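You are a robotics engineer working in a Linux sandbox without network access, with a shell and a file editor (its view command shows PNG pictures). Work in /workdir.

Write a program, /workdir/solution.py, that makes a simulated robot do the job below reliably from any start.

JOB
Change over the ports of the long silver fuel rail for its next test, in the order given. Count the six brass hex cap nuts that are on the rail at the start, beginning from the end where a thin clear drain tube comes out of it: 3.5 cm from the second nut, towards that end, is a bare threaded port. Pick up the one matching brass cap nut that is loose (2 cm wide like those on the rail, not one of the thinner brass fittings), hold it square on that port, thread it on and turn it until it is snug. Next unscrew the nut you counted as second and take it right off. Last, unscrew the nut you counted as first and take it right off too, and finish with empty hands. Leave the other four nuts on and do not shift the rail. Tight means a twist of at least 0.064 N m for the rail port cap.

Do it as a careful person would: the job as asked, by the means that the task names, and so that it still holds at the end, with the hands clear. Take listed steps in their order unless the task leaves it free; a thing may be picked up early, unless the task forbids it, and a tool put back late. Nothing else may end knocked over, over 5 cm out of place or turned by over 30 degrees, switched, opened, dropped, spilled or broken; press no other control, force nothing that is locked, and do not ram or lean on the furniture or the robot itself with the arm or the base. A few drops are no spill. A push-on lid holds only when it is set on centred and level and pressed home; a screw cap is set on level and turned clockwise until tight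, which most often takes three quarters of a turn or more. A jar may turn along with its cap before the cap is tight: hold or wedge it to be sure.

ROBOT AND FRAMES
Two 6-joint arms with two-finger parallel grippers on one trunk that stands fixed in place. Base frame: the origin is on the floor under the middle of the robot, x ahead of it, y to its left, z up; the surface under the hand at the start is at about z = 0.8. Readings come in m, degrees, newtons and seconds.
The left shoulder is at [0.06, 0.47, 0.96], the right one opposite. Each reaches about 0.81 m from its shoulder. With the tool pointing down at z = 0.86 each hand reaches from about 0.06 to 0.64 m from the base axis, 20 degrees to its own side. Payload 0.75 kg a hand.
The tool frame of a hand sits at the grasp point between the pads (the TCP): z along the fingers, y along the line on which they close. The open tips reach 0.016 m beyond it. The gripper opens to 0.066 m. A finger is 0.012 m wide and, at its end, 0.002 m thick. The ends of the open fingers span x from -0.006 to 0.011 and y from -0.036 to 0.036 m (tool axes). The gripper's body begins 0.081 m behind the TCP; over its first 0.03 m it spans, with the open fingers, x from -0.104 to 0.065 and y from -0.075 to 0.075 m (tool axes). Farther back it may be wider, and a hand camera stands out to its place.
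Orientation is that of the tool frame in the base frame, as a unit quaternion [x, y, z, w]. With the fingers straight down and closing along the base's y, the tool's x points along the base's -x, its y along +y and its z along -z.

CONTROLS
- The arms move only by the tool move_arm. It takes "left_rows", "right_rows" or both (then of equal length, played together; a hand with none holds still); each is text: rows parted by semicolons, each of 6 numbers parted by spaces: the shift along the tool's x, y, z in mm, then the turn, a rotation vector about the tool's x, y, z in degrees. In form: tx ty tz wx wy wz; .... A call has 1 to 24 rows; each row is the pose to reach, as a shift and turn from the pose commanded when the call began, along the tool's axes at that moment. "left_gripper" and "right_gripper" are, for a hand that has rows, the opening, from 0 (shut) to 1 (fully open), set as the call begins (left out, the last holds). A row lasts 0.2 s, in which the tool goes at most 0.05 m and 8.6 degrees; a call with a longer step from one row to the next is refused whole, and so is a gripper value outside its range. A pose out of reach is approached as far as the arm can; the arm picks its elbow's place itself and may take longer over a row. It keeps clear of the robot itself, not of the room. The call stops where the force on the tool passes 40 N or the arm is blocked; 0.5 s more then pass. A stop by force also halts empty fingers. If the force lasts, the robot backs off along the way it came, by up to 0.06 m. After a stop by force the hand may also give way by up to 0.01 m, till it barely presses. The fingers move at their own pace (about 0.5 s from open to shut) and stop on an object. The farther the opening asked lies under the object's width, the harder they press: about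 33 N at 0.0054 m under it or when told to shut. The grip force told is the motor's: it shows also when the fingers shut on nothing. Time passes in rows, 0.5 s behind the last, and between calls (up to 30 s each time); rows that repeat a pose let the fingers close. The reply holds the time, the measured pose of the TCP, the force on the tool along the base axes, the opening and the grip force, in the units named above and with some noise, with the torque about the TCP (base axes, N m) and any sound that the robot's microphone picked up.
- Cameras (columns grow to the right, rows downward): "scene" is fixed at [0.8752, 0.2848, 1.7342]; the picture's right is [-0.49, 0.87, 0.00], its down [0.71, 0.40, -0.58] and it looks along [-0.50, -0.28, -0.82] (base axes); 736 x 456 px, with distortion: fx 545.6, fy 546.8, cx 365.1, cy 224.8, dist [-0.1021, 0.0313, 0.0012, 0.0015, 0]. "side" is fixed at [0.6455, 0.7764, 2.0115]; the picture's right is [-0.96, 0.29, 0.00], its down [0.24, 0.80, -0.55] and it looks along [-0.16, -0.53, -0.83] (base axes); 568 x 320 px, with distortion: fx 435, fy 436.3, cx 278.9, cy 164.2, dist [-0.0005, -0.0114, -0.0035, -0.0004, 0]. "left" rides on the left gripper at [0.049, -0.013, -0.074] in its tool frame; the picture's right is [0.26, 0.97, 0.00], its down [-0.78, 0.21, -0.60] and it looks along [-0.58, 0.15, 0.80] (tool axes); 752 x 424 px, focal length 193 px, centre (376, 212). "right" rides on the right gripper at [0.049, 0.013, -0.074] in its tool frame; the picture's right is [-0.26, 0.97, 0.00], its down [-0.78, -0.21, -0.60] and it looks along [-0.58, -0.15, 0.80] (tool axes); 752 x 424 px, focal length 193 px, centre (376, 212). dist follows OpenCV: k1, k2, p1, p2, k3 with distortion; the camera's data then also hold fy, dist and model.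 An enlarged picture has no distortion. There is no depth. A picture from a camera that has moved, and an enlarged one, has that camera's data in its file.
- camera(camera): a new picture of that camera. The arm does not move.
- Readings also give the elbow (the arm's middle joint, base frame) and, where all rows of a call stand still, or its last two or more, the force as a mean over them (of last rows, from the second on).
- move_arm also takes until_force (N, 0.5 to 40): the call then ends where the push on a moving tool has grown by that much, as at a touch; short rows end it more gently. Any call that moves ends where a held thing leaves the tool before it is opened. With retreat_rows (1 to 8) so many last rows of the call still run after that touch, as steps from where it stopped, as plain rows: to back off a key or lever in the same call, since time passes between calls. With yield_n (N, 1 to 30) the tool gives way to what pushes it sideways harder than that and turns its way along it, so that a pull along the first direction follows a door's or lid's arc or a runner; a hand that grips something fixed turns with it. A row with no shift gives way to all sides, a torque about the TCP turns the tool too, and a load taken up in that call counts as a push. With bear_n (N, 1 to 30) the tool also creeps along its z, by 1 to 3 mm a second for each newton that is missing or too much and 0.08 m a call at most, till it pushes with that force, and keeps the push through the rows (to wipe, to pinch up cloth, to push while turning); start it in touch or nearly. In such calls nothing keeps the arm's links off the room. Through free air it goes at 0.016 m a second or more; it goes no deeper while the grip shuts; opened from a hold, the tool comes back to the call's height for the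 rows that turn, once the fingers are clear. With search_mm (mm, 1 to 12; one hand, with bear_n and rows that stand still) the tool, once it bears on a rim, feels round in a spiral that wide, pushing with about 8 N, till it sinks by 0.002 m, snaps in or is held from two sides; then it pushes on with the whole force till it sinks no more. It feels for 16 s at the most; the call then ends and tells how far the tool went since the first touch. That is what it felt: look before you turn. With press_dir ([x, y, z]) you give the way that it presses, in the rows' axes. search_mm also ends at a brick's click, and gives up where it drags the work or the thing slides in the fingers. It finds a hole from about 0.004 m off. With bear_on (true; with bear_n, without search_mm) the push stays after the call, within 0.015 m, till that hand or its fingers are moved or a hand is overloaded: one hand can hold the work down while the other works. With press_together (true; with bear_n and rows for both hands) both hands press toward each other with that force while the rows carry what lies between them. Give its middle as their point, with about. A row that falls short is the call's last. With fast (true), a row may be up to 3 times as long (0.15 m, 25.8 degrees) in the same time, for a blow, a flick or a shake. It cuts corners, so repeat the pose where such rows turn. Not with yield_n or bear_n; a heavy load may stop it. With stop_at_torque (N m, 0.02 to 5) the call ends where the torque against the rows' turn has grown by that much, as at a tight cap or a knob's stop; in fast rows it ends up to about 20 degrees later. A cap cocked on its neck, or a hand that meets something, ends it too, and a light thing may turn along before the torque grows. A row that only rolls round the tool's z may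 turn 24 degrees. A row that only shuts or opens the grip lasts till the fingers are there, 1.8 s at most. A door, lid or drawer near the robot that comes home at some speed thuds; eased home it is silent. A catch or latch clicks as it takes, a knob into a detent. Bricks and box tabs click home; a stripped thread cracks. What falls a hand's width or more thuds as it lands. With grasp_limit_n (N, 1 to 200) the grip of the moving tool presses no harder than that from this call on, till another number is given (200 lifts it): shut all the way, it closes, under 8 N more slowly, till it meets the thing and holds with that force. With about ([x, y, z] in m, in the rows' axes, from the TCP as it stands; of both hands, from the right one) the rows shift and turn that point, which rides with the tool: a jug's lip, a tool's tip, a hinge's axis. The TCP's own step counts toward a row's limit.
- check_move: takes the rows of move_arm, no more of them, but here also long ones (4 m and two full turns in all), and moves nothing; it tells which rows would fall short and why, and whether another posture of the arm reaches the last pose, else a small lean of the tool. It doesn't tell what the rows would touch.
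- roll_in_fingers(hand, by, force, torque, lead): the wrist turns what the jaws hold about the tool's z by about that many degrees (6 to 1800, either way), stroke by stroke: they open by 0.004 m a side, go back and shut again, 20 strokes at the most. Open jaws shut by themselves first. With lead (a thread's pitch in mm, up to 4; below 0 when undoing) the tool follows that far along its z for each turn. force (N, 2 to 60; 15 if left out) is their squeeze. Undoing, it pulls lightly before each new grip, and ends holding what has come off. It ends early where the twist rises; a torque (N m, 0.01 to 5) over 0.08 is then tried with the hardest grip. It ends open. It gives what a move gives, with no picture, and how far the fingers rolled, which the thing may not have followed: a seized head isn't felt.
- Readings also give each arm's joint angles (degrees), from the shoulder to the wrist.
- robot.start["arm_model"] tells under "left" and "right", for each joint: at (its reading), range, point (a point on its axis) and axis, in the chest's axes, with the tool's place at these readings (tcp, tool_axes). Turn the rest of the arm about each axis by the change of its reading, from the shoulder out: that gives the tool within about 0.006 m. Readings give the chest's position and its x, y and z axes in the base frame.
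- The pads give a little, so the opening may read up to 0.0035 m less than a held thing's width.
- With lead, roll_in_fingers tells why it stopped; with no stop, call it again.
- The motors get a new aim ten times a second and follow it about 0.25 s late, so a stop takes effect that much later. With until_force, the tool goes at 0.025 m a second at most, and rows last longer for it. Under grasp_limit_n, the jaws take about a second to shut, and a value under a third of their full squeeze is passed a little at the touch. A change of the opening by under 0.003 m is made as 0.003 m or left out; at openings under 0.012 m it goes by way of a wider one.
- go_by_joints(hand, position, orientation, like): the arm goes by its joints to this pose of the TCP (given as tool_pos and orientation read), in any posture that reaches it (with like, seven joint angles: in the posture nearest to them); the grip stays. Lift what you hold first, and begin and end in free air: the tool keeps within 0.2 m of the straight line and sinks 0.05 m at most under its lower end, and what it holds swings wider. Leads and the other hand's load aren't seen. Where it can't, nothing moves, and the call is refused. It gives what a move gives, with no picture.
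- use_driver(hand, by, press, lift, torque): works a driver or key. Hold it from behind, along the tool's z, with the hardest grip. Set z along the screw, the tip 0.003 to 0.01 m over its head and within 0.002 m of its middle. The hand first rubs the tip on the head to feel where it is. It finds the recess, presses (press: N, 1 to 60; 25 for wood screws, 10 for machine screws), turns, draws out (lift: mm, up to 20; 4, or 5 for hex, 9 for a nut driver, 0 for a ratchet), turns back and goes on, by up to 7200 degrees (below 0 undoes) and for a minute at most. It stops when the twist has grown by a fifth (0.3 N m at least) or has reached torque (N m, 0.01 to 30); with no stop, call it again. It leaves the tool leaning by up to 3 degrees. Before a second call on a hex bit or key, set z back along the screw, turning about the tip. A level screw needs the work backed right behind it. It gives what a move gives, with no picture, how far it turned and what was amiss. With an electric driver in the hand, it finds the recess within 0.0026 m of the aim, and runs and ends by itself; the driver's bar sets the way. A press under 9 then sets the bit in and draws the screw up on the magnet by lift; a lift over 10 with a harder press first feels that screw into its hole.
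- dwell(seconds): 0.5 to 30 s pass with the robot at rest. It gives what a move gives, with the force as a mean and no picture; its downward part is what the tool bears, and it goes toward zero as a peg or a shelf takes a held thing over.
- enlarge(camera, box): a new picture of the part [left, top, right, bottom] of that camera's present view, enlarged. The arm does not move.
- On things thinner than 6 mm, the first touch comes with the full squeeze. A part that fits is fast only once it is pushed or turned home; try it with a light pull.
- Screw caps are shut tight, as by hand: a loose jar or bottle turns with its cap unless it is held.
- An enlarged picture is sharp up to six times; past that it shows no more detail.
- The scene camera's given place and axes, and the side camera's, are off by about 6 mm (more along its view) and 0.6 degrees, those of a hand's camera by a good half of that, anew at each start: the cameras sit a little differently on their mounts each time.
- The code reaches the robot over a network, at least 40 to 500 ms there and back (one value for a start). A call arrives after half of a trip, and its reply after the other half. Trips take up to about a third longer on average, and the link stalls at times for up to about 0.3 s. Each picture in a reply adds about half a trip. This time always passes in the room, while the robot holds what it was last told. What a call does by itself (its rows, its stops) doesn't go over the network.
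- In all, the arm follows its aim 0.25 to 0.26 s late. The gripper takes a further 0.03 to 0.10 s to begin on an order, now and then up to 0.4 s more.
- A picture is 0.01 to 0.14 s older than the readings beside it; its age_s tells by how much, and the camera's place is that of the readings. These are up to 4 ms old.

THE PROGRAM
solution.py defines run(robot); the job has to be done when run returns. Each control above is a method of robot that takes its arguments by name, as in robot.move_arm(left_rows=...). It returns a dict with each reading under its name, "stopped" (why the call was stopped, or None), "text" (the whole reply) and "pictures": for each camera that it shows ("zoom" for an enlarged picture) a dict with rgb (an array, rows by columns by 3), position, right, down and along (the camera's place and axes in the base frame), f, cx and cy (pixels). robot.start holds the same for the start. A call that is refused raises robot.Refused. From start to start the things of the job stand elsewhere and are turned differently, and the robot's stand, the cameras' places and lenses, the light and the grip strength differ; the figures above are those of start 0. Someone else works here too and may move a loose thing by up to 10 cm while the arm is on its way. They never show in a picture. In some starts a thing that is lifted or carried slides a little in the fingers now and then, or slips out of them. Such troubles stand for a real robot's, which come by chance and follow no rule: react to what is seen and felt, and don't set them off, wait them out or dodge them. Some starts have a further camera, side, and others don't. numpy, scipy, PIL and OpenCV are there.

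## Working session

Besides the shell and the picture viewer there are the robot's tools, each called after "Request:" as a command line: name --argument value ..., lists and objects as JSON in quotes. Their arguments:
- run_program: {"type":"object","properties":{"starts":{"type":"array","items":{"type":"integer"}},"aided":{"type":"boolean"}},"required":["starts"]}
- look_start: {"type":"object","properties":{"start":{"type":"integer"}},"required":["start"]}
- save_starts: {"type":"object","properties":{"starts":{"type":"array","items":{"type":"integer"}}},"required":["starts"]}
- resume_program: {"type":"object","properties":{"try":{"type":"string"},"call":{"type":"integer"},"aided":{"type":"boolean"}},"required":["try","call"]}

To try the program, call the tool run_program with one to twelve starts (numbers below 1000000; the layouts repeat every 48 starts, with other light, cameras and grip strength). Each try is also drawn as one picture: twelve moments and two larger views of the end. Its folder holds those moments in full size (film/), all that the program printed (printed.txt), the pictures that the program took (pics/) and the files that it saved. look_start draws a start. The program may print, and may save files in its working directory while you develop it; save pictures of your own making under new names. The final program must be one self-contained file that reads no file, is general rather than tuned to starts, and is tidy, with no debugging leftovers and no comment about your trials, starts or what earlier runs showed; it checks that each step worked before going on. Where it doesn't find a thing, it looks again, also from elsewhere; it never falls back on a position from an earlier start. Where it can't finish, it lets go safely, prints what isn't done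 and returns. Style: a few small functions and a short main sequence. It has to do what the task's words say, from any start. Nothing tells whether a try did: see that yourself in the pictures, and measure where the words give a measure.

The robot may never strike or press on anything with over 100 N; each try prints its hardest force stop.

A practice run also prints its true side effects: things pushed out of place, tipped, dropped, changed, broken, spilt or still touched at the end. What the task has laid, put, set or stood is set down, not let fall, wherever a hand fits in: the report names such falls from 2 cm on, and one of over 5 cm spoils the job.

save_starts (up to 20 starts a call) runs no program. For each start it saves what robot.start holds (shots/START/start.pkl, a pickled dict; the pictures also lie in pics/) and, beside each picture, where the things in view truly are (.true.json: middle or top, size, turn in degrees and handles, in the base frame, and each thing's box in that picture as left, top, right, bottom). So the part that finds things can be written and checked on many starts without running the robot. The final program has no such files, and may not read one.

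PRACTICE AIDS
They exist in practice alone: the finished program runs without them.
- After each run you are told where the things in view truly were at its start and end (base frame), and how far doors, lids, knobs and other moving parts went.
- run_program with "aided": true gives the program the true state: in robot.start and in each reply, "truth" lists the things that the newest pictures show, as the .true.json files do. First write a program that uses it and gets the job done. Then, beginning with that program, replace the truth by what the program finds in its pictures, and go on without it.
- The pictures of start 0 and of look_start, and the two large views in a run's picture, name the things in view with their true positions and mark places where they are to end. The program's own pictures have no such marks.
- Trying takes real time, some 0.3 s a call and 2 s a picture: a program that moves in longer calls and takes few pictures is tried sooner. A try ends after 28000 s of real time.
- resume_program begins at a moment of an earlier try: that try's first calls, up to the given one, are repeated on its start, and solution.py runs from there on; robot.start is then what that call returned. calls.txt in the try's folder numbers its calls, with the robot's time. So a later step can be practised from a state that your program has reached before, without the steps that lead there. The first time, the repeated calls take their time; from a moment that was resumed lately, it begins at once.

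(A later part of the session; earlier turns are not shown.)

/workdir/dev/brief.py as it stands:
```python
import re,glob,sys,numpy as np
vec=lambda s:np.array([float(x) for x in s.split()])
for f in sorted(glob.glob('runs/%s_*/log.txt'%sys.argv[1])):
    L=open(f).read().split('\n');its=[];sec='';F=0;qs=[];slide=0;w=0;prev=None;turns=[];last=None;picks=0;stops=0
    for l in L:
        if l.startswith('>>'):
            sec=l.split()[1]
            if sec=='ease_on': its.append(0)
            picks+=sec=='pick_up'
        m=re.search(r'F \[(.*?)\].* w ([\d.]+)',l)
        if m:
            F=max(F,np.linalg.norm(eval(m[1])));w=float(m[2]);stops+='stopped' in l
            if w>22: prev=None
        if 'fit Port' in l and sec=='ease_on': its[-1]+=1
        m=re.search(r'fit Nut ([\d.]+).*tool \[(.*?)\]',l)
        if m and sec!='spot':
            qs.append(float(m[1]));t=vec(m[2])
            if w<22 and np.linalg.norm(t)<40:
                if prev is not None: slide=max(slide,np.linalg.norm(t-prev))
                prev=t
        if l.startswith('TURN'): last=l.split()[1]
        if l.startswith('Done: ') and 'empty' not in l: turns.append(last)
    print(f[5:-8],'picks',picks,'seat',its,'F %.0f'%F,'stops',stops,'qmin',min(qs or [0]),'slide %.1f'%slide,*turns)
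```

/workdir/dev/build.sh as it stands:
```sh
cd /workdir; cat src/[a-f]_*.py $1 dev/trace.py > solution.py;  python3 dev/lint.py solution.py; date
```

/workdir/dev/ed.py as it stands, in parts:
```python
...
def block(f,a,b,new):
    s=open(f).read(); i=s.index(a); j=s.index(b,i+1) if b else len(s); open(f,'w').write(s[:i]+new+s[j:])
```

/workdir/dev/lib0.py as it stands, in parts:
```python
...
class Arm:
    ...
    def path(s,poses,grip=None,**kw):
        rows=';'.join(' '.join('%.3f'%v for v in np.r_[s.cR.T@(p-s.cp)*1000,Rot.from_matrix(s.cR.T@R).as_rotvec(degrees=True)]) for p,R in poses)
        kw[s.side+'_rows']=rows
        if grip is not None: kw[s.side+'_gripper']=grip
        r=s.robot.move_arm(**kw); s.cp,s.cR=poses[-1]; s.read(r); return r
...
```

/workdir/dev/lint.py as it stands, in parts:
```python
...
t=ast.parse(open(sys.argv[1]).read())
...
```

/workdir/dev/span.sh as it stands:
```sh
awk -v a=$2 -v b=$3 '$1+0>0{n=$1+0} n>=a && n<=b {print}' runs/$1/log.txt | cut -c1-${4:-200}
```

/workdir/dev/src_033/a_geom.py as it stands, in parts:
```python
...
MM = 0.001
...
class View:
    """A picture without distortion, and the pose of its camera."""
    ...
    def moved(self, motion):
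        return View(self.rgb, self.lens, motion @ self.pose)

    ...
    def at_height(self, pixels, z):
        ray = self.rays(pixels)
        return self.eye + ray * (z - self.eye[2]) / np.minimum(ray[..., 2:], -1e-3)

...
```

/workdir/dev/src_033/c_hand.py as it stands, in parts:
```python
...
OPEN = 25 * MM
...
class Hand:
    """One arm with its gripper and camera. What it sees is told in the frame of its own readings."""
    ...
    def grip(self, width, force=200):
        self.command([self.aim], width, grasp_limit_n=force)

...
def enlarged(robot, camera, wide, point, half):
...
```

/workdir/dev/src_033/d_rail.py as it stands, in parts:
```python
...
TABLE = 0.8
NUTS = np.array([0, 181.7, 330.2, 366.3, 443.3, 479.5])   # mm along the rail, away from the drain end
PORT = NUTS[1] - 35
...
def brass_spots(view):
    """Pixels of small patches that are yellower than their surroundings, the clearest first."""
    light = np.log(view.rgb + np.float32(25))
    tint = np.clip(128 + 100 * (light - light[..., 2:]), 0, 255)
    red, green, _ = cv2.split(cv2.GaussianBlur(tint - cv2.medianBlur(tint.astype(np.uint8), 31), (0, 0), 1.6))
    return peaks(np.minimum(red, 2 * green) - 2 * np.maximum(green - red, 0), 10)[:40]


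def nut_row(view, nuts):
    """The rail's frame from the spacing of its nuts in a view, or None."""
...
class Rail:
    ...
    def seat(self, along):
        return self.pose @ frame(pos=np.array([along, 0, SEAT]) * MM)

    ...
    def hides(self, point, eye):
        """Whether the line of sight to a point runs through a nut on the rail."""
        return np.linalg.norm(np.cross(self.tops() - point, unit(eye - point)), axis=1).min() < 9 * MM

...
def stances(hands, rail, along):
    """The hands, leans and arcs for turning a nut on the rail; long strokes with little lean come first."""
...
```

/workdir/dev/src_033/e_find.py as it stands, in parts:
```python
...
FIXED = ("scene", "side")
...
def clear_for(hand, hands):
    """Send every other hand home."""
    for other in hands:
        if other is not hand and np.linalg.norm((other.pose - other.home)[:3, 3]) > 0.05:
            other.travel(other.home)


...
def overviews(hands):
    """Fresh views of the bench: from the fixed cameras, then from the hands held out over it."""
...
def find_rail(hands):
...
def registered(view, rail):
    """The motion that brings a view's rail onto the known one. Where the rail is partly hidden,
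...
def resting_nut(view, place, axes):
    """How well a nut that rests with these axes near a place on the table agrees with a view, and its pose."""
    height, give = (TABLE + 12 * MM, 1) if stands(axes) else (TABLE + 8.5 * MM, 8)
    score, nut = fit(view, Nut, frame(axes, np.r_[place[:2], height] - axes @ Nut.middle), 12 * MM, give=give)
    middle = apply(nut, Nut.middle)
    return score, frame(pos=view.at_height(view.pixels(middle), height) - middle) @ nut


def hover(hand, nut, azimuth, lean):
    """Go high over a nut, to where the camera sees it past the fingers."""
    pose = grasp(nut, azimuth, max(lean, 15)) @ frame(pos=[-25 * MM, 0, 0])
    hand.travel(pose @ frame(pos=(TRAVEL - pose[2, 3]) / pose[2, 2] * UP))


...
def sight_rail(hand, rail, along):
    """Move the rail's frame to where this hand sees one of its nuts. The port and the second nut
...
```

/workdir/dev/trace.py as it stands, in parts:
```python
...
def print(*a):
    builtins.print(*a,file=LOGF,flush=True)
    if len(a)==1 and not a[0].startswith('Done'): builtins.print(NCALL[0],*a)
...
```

```bash
cd /workdir; python3 - <<'E'
import sys;sys.path.insert(0,'dev')
from ed import *
f='src/e_find.py'
block(f,'def survey','def bare_mat','''def fly_over(hand, lean, arc, rail, along):
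    """Sight a nut on the rail from above: from the middle of an arc of azimuths, or else from its ends."""
    for left, azimuth in zip((2, 1, 0), (np.mean(arc), *arc)):
        hover(hand, rail.seat(along), azimuth, lean)
        try:
            return sight_rail(hand, rail, along)
        except Unfinished:
            if not left:
                raise


def survey(hands, rail, along):
    """Let the hand best placed for a nut on the rail sight it; returns that hand."""
    hand, lean, arc = stances(hands, rail, along)[0]
    clear_for(hand, hands)
    hand.grip(OPEN)
    fly_over(hand, lean, arc, rail, along)
    return hand


''')
E
cat > dev/e_scores.py <<'E'

def gained(v,g):
    return View(np.clip(v.rgb*np.float32(g),0,255).astype(np.uint8),v.lens,v.pose)
def run(robot):
    cap=[np.array(t['centre']) for t in robot.start['truth'] if t['name']=='rail port cap' and t['centre'][2]<0.83]
    hands=[Hand(robot,s) for s in ('left','right')]
    rail=find_rail(hands);survey(hands,rail,NUTS[1]);clear_for(None,hands);port=rail.seat(PORT)[:3,3]
    for k,(camera,view) in enumerate(overviews(hands)):
        if camera not in FIXED: break
        shift=registered(view,rail);view=view.moved(shift)
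        for g in (1,1.35,1.7):
            v=gained(view,g);row=nut_row(v,NUTS) is not None
            spots=[p for p in v.at_height(brass_spots(v),TABLE+13*MM) if not rail.hides(p,v.eye) and any(np.linalg.norm(p-h.chain.shoulder)<0.72 for h in hands)]
            T,F=[],[]
            for place in sorted(spots,key=lambda p:np.linalg.norm(p-port))[:8]:
                zoom=gained(enlarged(robot,camera,view,place,30*MM).moved(shift),g)
                q,nut=resting_nut(zoom,place,np.eye(3))
                (T if cap and np.linalg.norm(nut[:2,3]-cap[0][:2])<0.03 else F).append(round(q,2))
            print('%s g%.2f row %d true %s false %s'%(camera,g,row,T,sorted(F)[-2:]))
E
bash dev/build.sh dev/e_scores.py
```

```text
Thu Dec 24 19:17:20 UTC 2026
```

Request:
run_program --starts '[81,129,73,156,104]' --aided true

```text
start 81: the program ran to its end; ended at 65 s after 57 calls; force stops 0; side effects: none; picture: runs/034_start81/film.png
truly, at the start (base frame, m): fuel rail assembly middle [0.472, 0.096, 0.844], turned -179.0 degrees; rail port cap middle [0.394, -0.118, 0.879], turned -179.0 degrees; rail port cap middle [0.39, 0.064, 0.879], turned -179.0 degrees; rail port cap middle [0.387, 0.212, 0.879], turned -179.0 degrees; rail drain tube middle [0.224, -0.222, 0.84]; rail port cap middle [0.386, 0.249, 0.879], turned -179.0 degrees; rail port cap middle [0.3, 0.0, 0.811], turned -90.0 degrees; holder drain tube middle [0.449, 0.128, 0.845]; rail port cap middle [0.385, 0.326, 0.879], turned -179.0 degrees; rail port cap middle [0.384, 0.362, 0.879], turned -179.0 degrees; drilled centring ring middle [0.689, -0.095, 0.807], turned -90.0 degrees; large centring ring middle [0.683, 0.018, 0.807], turned -90.0 degrees
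truly, at the end (base frame, m): fuel rail assembly middle [0.472, 0.096, 0.844], turned -179.0 degrees; rail port cap middle [0.39, 0.064, 0.879], turned -179.0 degrees; rail port cap middle [0.387, 0.212, 0.879], turned -179.0 degrees; rail port cap middle [0.386, 0.249, 0.879], turned -179.0 degrees; holder drain tube middle [0.449, 0.128, 0.845]; rail port cap middle [0.3, 0.0, 0.811], turned -90.0 degrees; rail port cap middle [0.385, 0.326, 0.879], turned -179.0 degrees; socket latch button middle [0.6, -0.515, 0.883], slid to -0.0 (shut 0.0, open 0.004); rail port cap middle [0.394, -0.118, 0.879], turned -179.0 degrees; rail port cap middle [0.384, 0.362, 0.879], turned -179.0 degrees; rail drain tube middle [0.224, -0.222, 0.84]; test key middle [0.608, -0.639, 0.863], slid to -0.0 (shut 0.0, open 0.002); power key middle [0.608, -0.694, 0.863], slid to -0.0 (shut 0.0, open 0.002); ohm key middle [0.657, -0.668, 0.863], slid to -0.0 (shut 0.0, open 0.002); small centring ring middle [0.684, 0.121, 0.807], turned -90.0 degrees
truly, parts that move: clip jaw lever turns from 0 (shut) to 26 (open) degrees: -0 at the start, -0 to -0 on the way, -0 at the end; clip jaw lever turns from 0 (shut) to 26 (open) degrees: -0 at the start, -0 to -0 on the way, -0 at the end; socket latch button slides from 0 (shut) to 4 (open) mm: -0 at the start, -0 to -0 on the way, -0 at the end; test key slides from 0 (shut) to 2 (open) mm: -0 at the start, -0 to -0 on the way, -0 at the end; power key slides from 0 (shut) to 2 (open) mm: -0 at the start, -0 to -0 on the way, -0 at the end; ohm key slides from 0 (shut) to 2 (open) mm: -0 at the start, -0 to -0 on the way, -0 at the end
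19 scene g1.00 row 1 true [0.55] false [0.2, 0.27]
23 scene g1.35 row 1 true [0.53] false [0.19, 0.38]
28 scene g1.70 row 1 true [0.48] false [0.22, 0.41]
37 side g1.00 row 1 true [0.51] false [0.17, 0.25]
45 side g1.35 row 1 true [0.52] false [0.25, 0.25]
53 side g1.70 row 1 true [0.49] false [0.24, 0.3]
REAL 243 s

start 129: the program ran to its end; ended at 46 s after 49 calls; force stops 0; side effects: none; picture: runs/034_start129/film.png
truly, at the start (base frame, m): fuel rail assembly middle [0.472, 0.096, 0.844], turned -179.0 degrees; rail port cap middle [0.394, -0.118, 0.879], turned -179.0 degrees; rail port cap middle [0.39, 0.064, 0.879], turned -179.0 degrees; rail port cap middle [0.387, 0.212, 0.879], turned -179.0 degrees; rail drain tube middle [0.224, -0.222, 0.84]; rail port cap middle [0.386, 0.249, 0.879], turned -179.0 degrees; rail port cap middle [0.3, 0.0, 0.811], turned -90.0 degrees; holder drain tube middle [0.449, 0.128, 0.845]; rail port cap middle [0.385, 0.326, 0.879], turned -179.0 degrees; rail port cap middle [0.384, 0.362, 0.879], turned -179.0 degrees; drilled centring ring middle [0.689, -0.095, 0.807], turned -90.0 degrees; large centring ring middle [0.683, 0.018, 0.807], turned -90.0 degrees
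truly, at the end (base frame, m): fuel rail assembly middle [0.472, 0.096, 0.844], turned -179.0 degrees; rail port cap middle [0.39, 0.064, 0.879], turned -179.0 degrees; rail port cap middle [0.387, 0.212, 0.879], turned -179.0 degrees; rail port cap middle [0.386, 0.249, 0.879], turned -179.0 degrees; holder drain tube middle [0.449, 0.128, 0.845]; rail port cap middle [0.3, 0.0, 0.811], turned -90.0 degrees; rail port cap middle [0.385, 0.326, 0.879], turned -179.0 degrees; socket latch button middle [0.6, -0.515, 0.883], slid to -0.0 (shut 0.0, open 0.004); rail port cap middle [0.394, -0.118, 0.879], turned -179.0 degrees; rail port cap middle [0.384, 0.362, 0.879], turned -179.0 degrees; rail drain tube middle [0.224, -0.222, 0.84]; test key middle [0.608, -0.639, 0.863], slid to -0.0 (shut 0.0, open 0.002); ohm key middle [0.657, -0.668, 0.863], slid to -0.0 (shut 0.0, open 0.002); small centring ring middle [0.684, 0.121, 0.807], turned -90.0 degrees
truly, parts that move: clip jaw lever turns from 0 (shut) to 26 (open) degrees: -0 at the start, -0 to -0 on the way, -0 at the end; clip jaw lever turns from 0 (shut) to 26 (open) degrees: -0 at the start, -0 to -0 on the way, -0 at the end; socket latch button slides from 0 (shut) to 4 (open) mm: -0 at the start, -0 to -0 on the way, -0 at the end; ohm key slides from 0 (shut) to 2 (open) mm: -0 at the start, -0 to -0 on the way, -0 at the end; test key slides from 0 (shut) to 2 (open) mm: -0 at the start, -0 to -0 on the way, -0 at the end
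21 scene g1.00 row 1 true [0.69] false [0.28, 0.32]
25 scene g1.35 row 1 true [0.66] false [0.39, 0.39]
33 scene g1.70 row 1 true [0.55] false [0.35, 0.37]
38 side g1.00 row 1 true [0.64] false [0.07, 0.07]
40 side g1.35 row 1 true [0.63] false [0.05]
45 side g1.70 row 0 true [0.57] false [0.0, 0.38]
REAL 189 s

start 73: the program ran to its end; ended at 44 s after 40 calls; force stops 0; side effects: none; picture: runs/034_start73/film.png
truly, at the start (base frame, m): fuel rail assembly middle [0.57, 0.096, 0.844], turned -179.0 degrees; rail port cap middle [0.495, -0.118, 0.879], turned -179.0 degrees; rail drain tube middle [0.331, -0.229, 0.807]; rail port cap middle [0.4, 0.0, 0.811], turned -90.0 degrees; rail port cap middle [0.489, 0.063, 0.879], turned -179.0 degrees; rail port cap middle [0.484, 0.212, 0.879], turned -179.0 degrees; rail port cap middle [0.482, 0.248, 0.879], turned -179.0 degrees; rail port cap middle [0.48, 0.325, 0.879], turned -179.0 degrees; holder drain tube middle [0.546, 0.128, 0.845]; rail port cap middle [0.479, 0.361, 0.879], turned -179.0 degrees
truly, at the end (base frame, m): fuel rail assembly middle [0.57, 0.096, 0.844], turned -179.0 degrees; rail port cap middle [0.489, 0.063, 0.879], turned -179.0 degrees; rail port cap middle [0.484, 0.212, 0.879], turned -179.0 degrees; rail port cap middle [0.4, 0.0, 0.811], turned -90.0 degrees; rail port cap middle [0.482, 0.248, 0.879], turned -179.0 degrees; holder drain tube middle [0.546, 0.128, 0.845]; rail port cap middle [0.48, 0.325, 0.879], turned -179.0 degrees; rail drain tube middle [0.331, -0.229, 0.807]; rail port cap middle [0.495, -0.118, 0.879], turned -179.0 degrees; rail port cap middle [0.479, 0.361, 0.879], turned -179.0 degrees; socket latch button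 middle [0.7, -0.515, 0.883], slid to -0.0 (shut 0.0, open 0.004); test key middle [0.708, -0.639, 0.863], slid to -0.0 (shut 0.0, open 0.002)
truly, parts that move: socket latch button slides from 0 (shut) to 4 (open) mm: -0 at the start, -0 to -0 on the way, -0 at the end; test key slides from 0 (shut) to 2 (open) mm: -0 at the start, -0 to -0 on the way, -0 at the end
19 scene g1.00 row 1 true [0.61] false [0.05, 0.18]
22 scene g1.35 row 1 true [0.58] false [0.18, 0.21]
28 scene g1.70 row 1 true [0.44] false [0.24, 0.3]
32 side g1.00 row 0 true [0.43] false [0.09, 0.09]
35 side g1.35 row 1 true [0.45] false [0.0, 0.05]
36 side g1.70 row 0 true [0.0] false []
REAL 99 s

start 156: the program ran to its end; ended at 51 s after 56 calls; force stops 0; side effects: none; picture: runs/034_start156/film.png
truly, at the start (base frame, m): fuel rail assembly middle [0.514, 0.074, 0.844], turned 177.0 degrees; rail port cap middle [0.43, 0.047, 0.879], turned 177.0 degrees; rail port cap middle [0.437, 0.196, 0.879], turned 177.0 degrees; rail port cap middle [0.438, 0.232, 0.879], turned 177.0 degrees; holder drain tube middle [0.493, 0.108, 0.845]; rail port cap middle [0.35, 0.0, 0.811], turned -90.0 degrees; rail port cap middle [0.423, -0.134, 0.879], turned 177.0 degrees; rail drain tube middle [0.246, -0.225, 0.838]; rail port cap middle [0.441, 0.309, 0.879], turned 177.0 degrees; rail port cap middle [0.443, 0.345, 0.879], turned 177.0 degrees
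truly, at the end (base frame, m): fuel rail assembly middle [0.514, 0.074, 0.844], turned 177.0 degrees; rail port cap middle [0.43, 0.047, 0.879], turned 177.0 degrees; rail port cap middle [0.437, 0.196, 0.879], turned 177.0 degrees; rail port cap middle [0.438, 0.232, 0.879], turned 177.0 degrees; rail port cap middle [0.35, 0.0, 0.811], turned -90.0 degrees; holder drain tube middle [0.493, 0.108, 0.845]; rail port cap middle [0.441, 0.309, 0.879], turned 177.0 degrees; rail port cap middle [0.423, -0.134, 0.879], turned 177.0 degrees; rail port cap middle [0.443, 0.345, 0.879], turned 177.0 degrees; rail drain tube middle [0.246, -0.225, 0.838]; socket latch button middle [0.65, -0.515, 0.883], slid to -0.0 (shut 0.0, open 0.004); test key middle [0.658, -0.639, 0.863], slid to -0.0 (shut 0.0, open 0.002); power key middle [0.658, -0.694, 0.863], slid to -0.0 (shut 0.0, open 0.002); ohm key middle [0.707, -0.668, 0.863], slid to -0.0 (shut 0.0, open 0.002)
truly, parts that move: clip jaw lever turns from 0 (shut) to 26 (open) degrees: -0 at the start, -0 to -0 on the way, -0 at the end; clip jaw lever turns from 0 (shut) to 26 (open) degrees: -0 at the start, -0 to -0 on the way, -0 at the end; socket latch button slides from 0 (shut) to 4 (open) mm: -0 at the start, -0 to -0 on the way, -0 at the end; test key slides from 0 (shut) to 2 (open) mm: -0 at the start, -0 to -0 on the way, -0 at the end; clip jaw lever turns from 0 (shut) to 26 (open) degrees: -0 at the start, -0 to -0 on the way, -0 at the end; power key slides from 0 (shut) to 2 (open) mm: -0 at the start, -0 to -0 on the way, -0 at the end; ohm key slides from 0 (shut) to 2 (open) mm: -0 at the start, -0 to -0 on the way, -0 at the end
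23 scene g1.00 row 1 true [0.57] false [0.25, 0.3]
31 scene g1.35 row 1 true [0.56] false [0.25, 0.35]
39 scene g1.70 row 1 true [0.55] false [0.31, 0.32]
46 side g1.00 row 1 true [0.42] false [0.2, 0.29]
50 side g1.35 row 1 true [0.42] false [0.07, 0.09]
52 side g1.70 row 1 true [0.4] false [0.1]
REAL 210 s

start 104: the program ran to its end; ended at 89 s after 66 calls; force stops 0; side effects: none; picture: runs/034_start104/film.png
truly, at the start (base frame, m): fuel rail assembly middle [0.47, -0.021, 0.844], turned 2.0 degrees; rail port cap middle [0.3, -0.15, 0.811], turned -90.0 degrees; holder drain tube middle [0.494, -0.053, 0.845]; rail port cap middle [0.558, -0.135, 0.879], turned 2.0 degrees; rail port cap middle [0.559, -0.172, 0.879], turned 2.0 degrees; rail port cap middle [0.563, -0.248, 0.879], turned 2.0 degrees; rail port cap middle [0.543, 0.194, 0.879], turned 2.0 degrees; rail port cap middle [0.565, -0.285, 0.879], turned 2.0 degrees; rail port cap middle [0.551, 0.013, 0.879], turned 2.0 degrees
truly, at the end (base frame, m): fuel rail assembly middle [0.47, -0.021, 0.844], turned 2.0 degrees; rail port cap middle [0.543, 0.194, 0.879], turned 2.0 degrees; rail port cap middle [0.551, 0.013, 0.879], turned 2.0 degrees; holder drain tube middle [0.494, -0.053, 0.845]; rail port cap middle [0.565, -0.285, 0.879], turned 2.0 degrees; rail port cap middle [0.563, -0.248, 0.879], turned 2.0 degrees; rail port cap middle [0.3, -0.15, 0.811], turned -90.0 degrees; socket latch button middle [0.6, -0.665, 0.883], slid to -0.0 (shut 0.0, open 0.004); rail port cap middle [0.558, -0.135, 0.879], turned 2.0 degrees; rail port cap middle [0.559, -0.172, 0.879], turned 2.0 degrees; two-clip lead housing middle [0.651, 0.166, 0.808], turned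 -179.0 degrees
truly, parts that move: clip jaw lever turns from 0 (shut) to 26 (open) degrees: -0 at the start, -0 to -0 on the way, -0 at the end; clip jaw lever turns from 0 (shut) to 26 (open) degrees: -0 at the start, -0 to -0 on the way, -0 at the end; socket latch button slides from 0 (shut) to 4 (open) mm: -0 at the start, -0 to -0 on the way, -0 at the end
23 scene g1.00 row 1 true [0.62] false [0.11, 0.26]
31 scene g1.35 row 1 true [0.64] false [0.24, 0.26]
39 scene g1.70 row 1 true [] false [0.37, 0.37]
47 side g1.00 row 1 true [0.46] false [0.25, 0.29]
54 side g1.35 row 1 true [0.45] false [0.2, 0.3]
62 side g1.70 row 1 true [0.46] false [0.33, 0.44]
REAL 195 s
```

```bash
cd /workdir; diff -r src dev/src_033; cat > dev/e_gain.py <<'E'

# experiment: wash the hand cameras out until ~40% of the start picture is white
def _gain(rgb):
    return max(1.0,252/np.percentile(rgb.min(2),GAINPCT))
GAINPCT=92
class Glare:
    def __init__(s,robot):
        s.r=robot;s.Refused=robot.Refused;s.start=robot.start
        s.g={k:(1.0 if (robot.start['pictures'][k]['rgb'].min(2)>250).mean()>0.25 else 1.42*_gain(robot.start['pictures'][k]['rgb'])) for k in('left','right')}
        print('gains %s'%{k:round(float(v),2) for k,v in s.g.items()})
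    def __getattr__(s,n):
        f=getattr(s.r,n)
        def g(**k):
            r=f(**k)
            if k.get('camera') in s.g:
                for p in r['pictures'].values(): p['rgb']=np.clip(p['rgb']*np.float32(s.g[k['camera']]),0,255).astype(np.uint8)
            return r
        return g
_run0=run
def run(robot): _run0(Glare(robot))
E
bash dev/build.sh dev/e_gain.py
```

```text
diff -r src/b_fit.py dev/src_033/b_fit.py
115,116c115
<     """Per pixel: the gradient's doubled direction (two numbers, 1 long on a clear edge), its strength,
<     and whether the picture is washed out to white there."""
---
>     """Per pixel: the gradient's doubled direction (two numbers, 1 long on a clear edge) and strength."""
121,122c120
<     return np.dstack([(gx * gx - gy * gy).sum(2) / scale, (2 * gx * gy).sum(2) / scale, np.sqrt(power),
<                       soft.min(2) ** 2 > 248])
---
>     return np.dstack([(gx * gx - gy * gy).sum(2) / scale, (2 * gx * gy).sum(2) / scale, np.sqrt(power)])
183,185c181
<     got = sample(field, at[None])[0]
<     weight = 1 - 0.7 * got[:, 3]   # white on white tells little
<     return float(np.average((got[:, :2] * doubled(normals)).sum(1), weights=weight)), pose
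---
>     return float((sample(field, at[None])[0, :, :2] * doubled(normals)).sum(1).mean()), pose
diff -r src/e_find.py dev/src_033/e_find.py
134,144d133
< def fly_over(hand, lean, arc, rail, along):
<     """Sight a nut on the rail from above: from the middle of an arc of azimuths, or else from its ends."""
<     for left, azimuth in zip((2, 1, 0), (np.mean(arc), *arc)):
<         hover(hand, rail.seat(along), azimuth, lean)
<         try:
<             return sight_rail(hand, rail, along)
<         except Unfinished:
<             if not left:
<                 raise
< 
< 
146c135
<     """Let the hand best placed for a nut on the rail sight it; returns that hand."""
---
>     """Let the hand best placed for a nut on the rail sight it from above; returns that hand."""
150c139,140
<     fly_over(hand, lean, arc, rail, along)
---
>     hover(hand, rail.seat(along), np.mean(arc), lean)
>     sight_rail(hand, rail, along)
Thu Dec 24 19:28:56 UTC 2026
```

Request:
run_program --starts '[156,104,73,153]'

```text
start 156: the program ran to its end; ended at 103 s after 101 calls; force stops 0; side effects: none; picture: runs/035_start156/film.png
truly, at the start (base frame, m): fuel rail assembly middle [0.514, 0.074, 0.844], turned 177.0 degrees; rail port cap middle [0.43, 0.047, 0.879], turned 177.0 degrees; rail port cap middle [0.437, 0.196, 0.879], turned 177.0 degrees; rail port cap middle [0.438, 0.232, 0.879], turned 177.0 degrees; holder drain tube middle [0.493, 0.108, 0.845]; rail port cap middle [0.35, 0.0, 0.811], turned -90.0 degrees; rail port cap middle [0.423, -0.134, 0.879], turned 177.0 degrees; rail drain tube middle [0.246, -0.225, 0.838]; rail port cap middle [0.441, 0.309, 0.879], turned 177.0 degrees; rail port cap middle [0.443, 0.345,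 0.879], turned 177.0 degrees
truly, at the end (base frame, m): fuel rail assembly middle [0.514, 0.074, 0.844], turned 177.0 degrees; rail port cap middle [0.443, 0.345, 0.879], turned 177.0 degrees; rail port cap middle [0.441, 0.309, 0.879], turned 177.0 degrees; rail port cap middle [0.438, 0.232, 0.879], turned 177.0 degrees; rail port cap middle [0.437, 0.196, 0.879], turned 177.0 degrees; rail drain tube middle [0.246, -0.225, 0.838]; socket latch button middle [0.65, -0.515, 0.883], slid to -0.0 (shut 0.0, open 0.004); rail port cap middle [0.423, -0.134, 0.879], turned 177.0 degrees; test key middle [0.658, -0.639, 0.863], slid to -0.0 (shut 0.0, open 0.002); crocodile clip middle [0.685, 0.527, 0.804], turned -90.0 degrees; clip jaw lever middle [0.685, 0.54, 0.804], turned to -0.0 degrees (shut 0.0, open 26.0); power key middle [0.658, -0.694, 0.863], slid to -0.0 (shut 0.0, open 0.002); two-clip lead middle [0.705, 0.427, 0.802]; holder drain tube middle [0.493, 0.108, 0.845]; two-clip lead middle [0.711, 0.425, 0.803]; ohm key middle [0.707, -0.668, 0.863], slid to -0.0 (shut 0.0, open 0.002)
truly, parts that move: clip jaw lever turns from 0 (shut) to 26 (open) degrees: -0 at the start, -0 to -0 on the way, -0 at the end; clip jaw lever turns from 0 (shut) to 26 (open) degrees: -0 at the start, -0 to -0 on the way, -0 at the end; socket latch button slides from 0 (shut) to 4 (open) mm: -0 at the start, -0 to -0 on the way, -0 at the end; test key slides from 0 (shut) to 2 (open) mm: -0 at the start, -0 to -0 on the way, -0 at the end; clip jaw lever turns from 0 (shut) to 26 (open) degrees: -0 at the start, -0 to -0 on the way, -0 at the end; power key slides from 0 (shut) to 2 (open) mm: -0 at the start, -0 to -0 on the way, -0 at the end; ohm key slides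 from 0 (shut) to 2 (open) mm: -0 at the start, -0 to -0 on the way, -0 at the end
0 gains {'left': 1.0, 'right': 1.42}
26 cap_port: the left hand does not see the nut
45 cap_port: the left hand does not see the nut
63 cap_port: the left hand does not see the nut
81 cap_port: the left hand does not see the nut
99 cap_port: the left hand does not see the nut
99 Not done: cap the bare port tightly, take off the second nut, take off the first nut, empty the hands (the left hand does not see the nut).
REAL 353 s

start 104: the program ran to its end; ended at 744 s after 448 calls; force stops 0; side effects: none; picture: runs/035_start104/film.png
truly, at the start (base frame, m): fuel rail assembly middle [0.47, -0.021, 0.844], turned 2.0 degrees; rail port cap middle [0.3, -0.15, 0.811], turned -90.0 degrees; holder drain tube middle [0.494, -0.053, 0.845]; rail port cap middle [0.558, -0.135, 0.879], turned 2.0 degrees; rail port cap middle [0.559, -0.172, 0.879], turned 2.0 degrees; rail port cap middle [0.563, -0.248, 0.879], turned 2.0 degrees; rail port cap middle [0.543, 0.194, 0.879], turned 2.0 degrees; rail port cap middle [0.565, -0.285, 0.879], turned 2.0 degrees; rail port cap middle [0.551, 0.013, 0.879], turned 2.0 degrees
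truly, at the end (base frame, m): fuel rail assembly middle [0.47, -0.021, 0.844], turned 2.0 degrees; rail port cap middle [0.565, -0.285, 0.879], turned 2.0 degrees; rail port cap middle [0.563, -0.248, 0.879], turned 2.0 degrees; socket latch button middle [0.6, -0.665, 0.883], slid to -0.0 (shut 0.0, open 0.004); clip jaw lever middle [0.635, 0.39, 0.804], turned to -0.0 degrees (shut 0.0, open 26.0); crocodile clip middle [0.635, 0.377, 0.804], turned -90.0 degrees; rail port cap middle [0.559, -0.172, 0.879], turned 2.0 degrees; clip jaw lever middle [0.67, 0.396, 0.804], turned to -0.0 degrees (shut 0.0, open 26.0); rail port cap middle [0.373, 0.137, 0.811], turned 2.0 degrees; crocodile clip middle [0.676, 0.387, 0.804], turned -90.0 degrees; wiring loom middle [0.7, 0.606, 0.818], turned -90.0 degrees; rail port cap middle [0.558, -0.135, 0.879], turned 2.0 degrees; A15 big round plug middle [0.694, 0.364, 0.809], turned 5.0 degrees; two-clip lead middle [0.654, 0.277, 0.802]; two-clip lead middle [0.661, 0.275, 0.803]; A14 big round plug middle [0.72, 0.361, 0.809], turned -1.0 degrees
truly, parts that move: clip jaw lever turns from 0 (shut) to 26 (open) degrees: -0 at the start, -0 to -0 on the way, -0 at the end; clip jaw lever turns from 0 (shut) to 26 (open) degrees: -0 at the start, -0 to -0 on the way, -0 at the end; socket latch button slides from 0 (shut) to 4 (open) mm: -0 at the start, -0 to -0 on the way, -0 at the end; clip jaw lever turns from 0 (shut) to 26 (open) degrees: -0 at the start, -0 to -0 on the way, -0 at the end
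0 gains {'left': 1.79, 'right': 2.1}
206 The cap nut came tight after 736 degrees.
REAL 1242 s

start 73: the program ran to its end; ended at 533 s after 351 calls; force stops 0; side effects: none; picture: runs/035_start73/film.png
truly, at the start (base frame, m): fuel rail assembly middle [0.57, 0.096, 0.844], turned -179.0 degrees; rail port cap middle [0.495, -0.118, 0.879], turned -179.0 degrees; rail drain tube middle [0.331, -0.229, 0.807]; rail port cap middle [0.4, 0.0, 0.811], turned -90.0 degrees; rail port cap middle [0.489, 0.063, 0.879], turned -179.0 degrees; rail port cap middle [0.484, 0.212, 0.879], turned -179.0 degrees; rail port cap middle [0.482, 0.248, 0.879], turned -179.0 degrees; rail port cap middle [0.48, 0.325, 0.879], turned -179.0 degrees; holder drain tube middle [0.546, 0.128, 0.845]; rail port cap middle [0.479, 0.361, 0.879], turned -179.0 degrees
truly, at the end (base frame, m): fuel rail assembly middle [0.57, 0.096, 0.844], turned -179.0 degrees; rail port cap middle [0.479, 0.361, 0.879], turned -179.0 degrees; rail port cap middle [0.48, 0.325, 0.879], turned -179.0 degrees; rail port cap middle [0.482, 0.248, 0.879], turned -179.0 degrees; rail port cap middle [0.484, 0.211, 0.879], turned -179.0 degrees; rail drain tube middle [0.331, -0.229, 0.807]; socket latch button middle [0.7, -0.515, 0.883], slid to -0.0 (shut 0.0, open 0.004); rail port cap middle [0.581, -0.217, 0.811], turned -158.0 degrees; test key middle [0.708, -0.639, 0.863], slid to -0.0 (shut 0.0, open 0.002); holder drain tube middle [0.546, 0.128, 0.845]
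truly, parts that move: socket latch button slides from 0 (shut) to 4 (open) mm: -0 at the start, -0 to -0 on the way, -0 at the end; test key slides from 0 (shut) to 2 (open) mm: -0 at the start, -0 to -0 on the way, -0 at the end
0 gains {'left': 1.5, 'right': 1.67}
176 The cap nut came tight after 735 degrees.
REAL 993 s

start 153: the program ran to its end; ended at 554 s after 351 calls; force stops 0; side effects: none; picture: runs/035_start153/film.png
truly, at the start (base frame, m): fuel rail assembly middle [0.548, 0.139, 0.844], turned -180.0 degrees; rail port cap middle [0.464, 0.256, 0.879], turned -180.0 degrees; rail port cap middle [0.468, -0.074, 0.879], turned -180.0 degrees; rail port cap middle [0.464, 0.292, 0.879], turned -180.0 degrees; rail port cap middle [0.466, 0.108, 0.879], turned -180.0 degrees; rail port cap middle [0.463, 0.369, 0.879], turned -180.0 degrees; rail drain tube middle [0.303, -0.188, 0.816]; holder drain tube middle [0.525, 0.172, 0.845]; rail port cap middle [0.35, 0.05, 0.811], turned -90.0 degrees; rail port cap middle [0.462, 0.405, 0.879], turned -180.0 degrees; small centring ring middle [0.734, 0.171, 0.807], turned -90.0 degrees; two-clip lead housing middle [0.701, 0.366, 0.808], turned -179.0 degrees
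truly, at the end (base frame, m): fuel rail assembly middle [0.548, 0.139, 0.844], turned -180.0 degrees; rail port cap middle [0.462, 0.405, 0.879], turned -180.0 degrees; rail port cap middle [0.463, 0.369, 0.879], turned -180.0 degrees; rail port cap middle [0.464, 0.292, 0.879], turned -180.0 degrees; rail port cap middle [0.464, 0.256, 0.879], turned -180.0 degrees; socket latch button middle [0.65, -0.465, 0.883], slid to -0.0 (shut 0.0, open 0.004); rail drain tube middle [0.304, -0.188, 0.816]; test key middle [0.658, -0.589, 0.863], slid to -0.0 (shut 0.0, open 0.002); holder drain tube middle [0.525, 0.172, 0.845]; crocodile clip middle [0.685, 0.577, 0.804], turned -90.0 degrees; clip jaw lever middle [0.685, 0.59, 0.804], turned to -0.0 degrees (shut 0.0, open 26.0); two-clip lead middle [0.705, 0.477, 0.802]; two-clip lead middle [0.711, 0.475, 0.803]; two-clip lead housing middle [0.701, 0.366, 0.808], turned -179.0 degrees; rail port cap middle [0.466, 0.074, 0.879], turned -102.0 degrees
truly, parts that move: clip jaw lever turns from 0 (shut) to 26 (open) degrees: -0 at the start, -0 to -0 on the way, -0 at the end; socket latch button slides from 0 (shut) to 4 (open) mm: -0 at the start, -0 to -0 on the way, -0 at the end; test key slides from 0 (shut) to 2 (open) mm: -0 at the start, -0 to -0 on the way, -0 at the end
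0 gains {'left': 1.99, 'right': 1.7}
161 The cap nut came tight after 736 degrees.
REAL 1414 s
```

```bash
cd /workdir; python3 dev/brief.py 035; bash dev/span.sh 035_start156 7 27 170; ls runs/035_start156/pics | grep png | head -30 | tr '\n' ' '; cat > dev/pm.py <<'E'
import cv2,numpy as np,glob,sys
d,a,b=sys.argv[1],int(sys.argv[2]),int(sys.argv[3])
fs=[f for f in sorted(glob.glob(f'runs/{d}/pics/*.png')) if a<=int(f.split('/')[-1].split('_')[0])<=b]
T=[]
for f in fs:
    t=cv2.resize(cv2.imread(f),(500,282),interpolation=cv2.INTER_AREA);cv2.putText(t,f.split('/')[-1],(4,274),0,.5,(0,0,255));T.append(t)
while len(T)%3: T.append(T[0]*0)
cv2.imwrite('dev/m.png',np.vstack([np.hstack(T[i:i+3]) for i in range(0,len(T),3)]))
E
python3 dev/pm.py 035_start156 16 30
```

```text
035_start104 picks 1 seat [16] F 35 stops 0 qmin 0.55 slide 1.2 -736 769 813
035_start153 picks 1 seat [14] F 36 stops 0 qmin 0.58 slide 3.8 -736 839 832
035_start156 picks 5 seat [] F 26 stops 0 qmin 0 slide 0.0
035_start73 picks 1 seat [8] F 29 stops 0 qmin 0.6 slide 5.4 -735 829 820
   8 l t8 [ 351.   470.1 1042.1] az 0 strain [ 1.6 -1.3  0.8] F [8.6, -0.1, 1.1] Tz -0.01 w 24.6 0.0  
   9 l t10 [419.2  67.9 991.1] az -48 strain [-66.6 400.9  51.8] F [-13.5, 16.5, -5.3] Tz -0.05 w 24.6 0.2  
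>> sight_rail [181.7]
>> spot []
  11   fit Nut 0.63 [435.3  49.2 870.3] tilt [-2.6 -1.6] yaw -8.0 d [3.  1.6 2.3] tool [  3.8  -0.6 123.2] ax [-12.8  -2.9]
  12   fit Nut 0.26 [428.7  10.  857.6] tilt [0.7 1.1] yaw 0.1 d [ -0.2  -0.9 -12.7] tool [-18.5 -24.6 142.5] ax [-12.4  -1.6]
  13   fit Port 0.57 [427.3  13.4 870.6] tilt [-0.4 -0.5] yaw 28.9 d [-1.7  2.5  0.3] tool [-17.9 -24.1 129.1] ax [-12.9  -3.5]
>> place_cap []
>> stances [146.7]
<< STANCE [('left', 20, array([-105.,    3.])), ('left', 25, array([-111.,    9.]))]
>> find_cap []
  14 l t15 [ 354.2  468.8 1043.1] az -0 strain [  65.  -400.9  -52. ] F [13.2, -0.6, 4.0] Tz 0.0 w 24.6 0.1  
  16   fit Nut 0.57 [352.2  -2.  804.9] tilt [ 0.  -0.6] yaw -17.1 d [8.5 0.2 4.9] 
  17 r t18 [333.9 -25.  992.7] az 58 strain [  18.6 -444.3   49.4] F [-10.6, -17.7, -4.3] Tz -0.06 w 66.1 0.1  
>> spot []
  19   fit Nut 0.60 [346.7   0.2 804.6] tilt [ 1.  -0.9] yaw -18.3 d [-0.4 -2.   4.6] tool [ 16.5   2.  189.5] ax [-13.2  -1.2]
  20 r t21 [ 354.5 -469.8 1041.9] az 0 strain [-20.6 444.8 -49.2] F [15.6, 0.3, 3.4] Tz -0.01 w 66.1 0.0  
>> pick_up [-48.316, 20.0]
  21 l t22 [ 352.   469.4 1042.1] az -0 strain [ 2.2 -0.6  1. ] F [10.6, -0.8, 1.2] Tz -0.01 w 24.6 0.1  
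  22 l t24 [322.9  30.5 992.2] az -48 strain [ 31.3 438.3  50.9] F [-8.1, 16.2, -3.7] Tz 0.02 w 24.6 0.2  
>> spot []
  24   fit Nut 0.06 [413.    3.2 781.2] tilt [0.5 0.2] yaw -13.0 d [  3.1  -0.5 -23.3] tool [ -8.7  48.2 225.8] ax [-18.8   0.7]
  25   fit Nut 0.11 [412.7  16.1 780.4] tilt [ 3.2 -3.3] yaw -19.8 d [  2.1  -8.7 -24. ] tool [  0.8  56.6 223.4] ax [-23.2   0.4]
  26   fit Nut 0.07 [419.8  31.  771. ] tilt [1.  0.8] yaw -15.2 d [  8.2  -4.9 -33.5] tool [  9.9  71.8 230.4] ax [-18.7   1.5]
cap_port: the left hand does not see the nut
>> stances [181.7]
<< STANCE [('left', 10, array([-115.,   17.])), ('left', 20, array([-115.,   17.]))]
  27 l t29 [323.6  28.8 993.3] az -48 strain [-0.7  1.7 -1.1] F [-3.7, 9.4, -1.2] Tz 0.05 w 24.6 0.2  
000_left.png 000_right.png 000_scene.png 000_side.png 003_zoom.png 007_zoom.png 008_scene.png 011_zoom.png 012_zoom.png 013_zoom.png 014_zoom.png 017_scene.png 018_zoom.png 020_zoom.png 021_zoom.png 026_zoom.png 027_zoom.png 028_zoom.png 029_zoom.png 033_zoom.png 034_zoom.png 035_zoom.png 036_zoom.png 039_scene.png 040_zoom.png 042_zoom.png 043_zoom.png 048_zoom.png 049_zoom.png 050_zoom.png 
```

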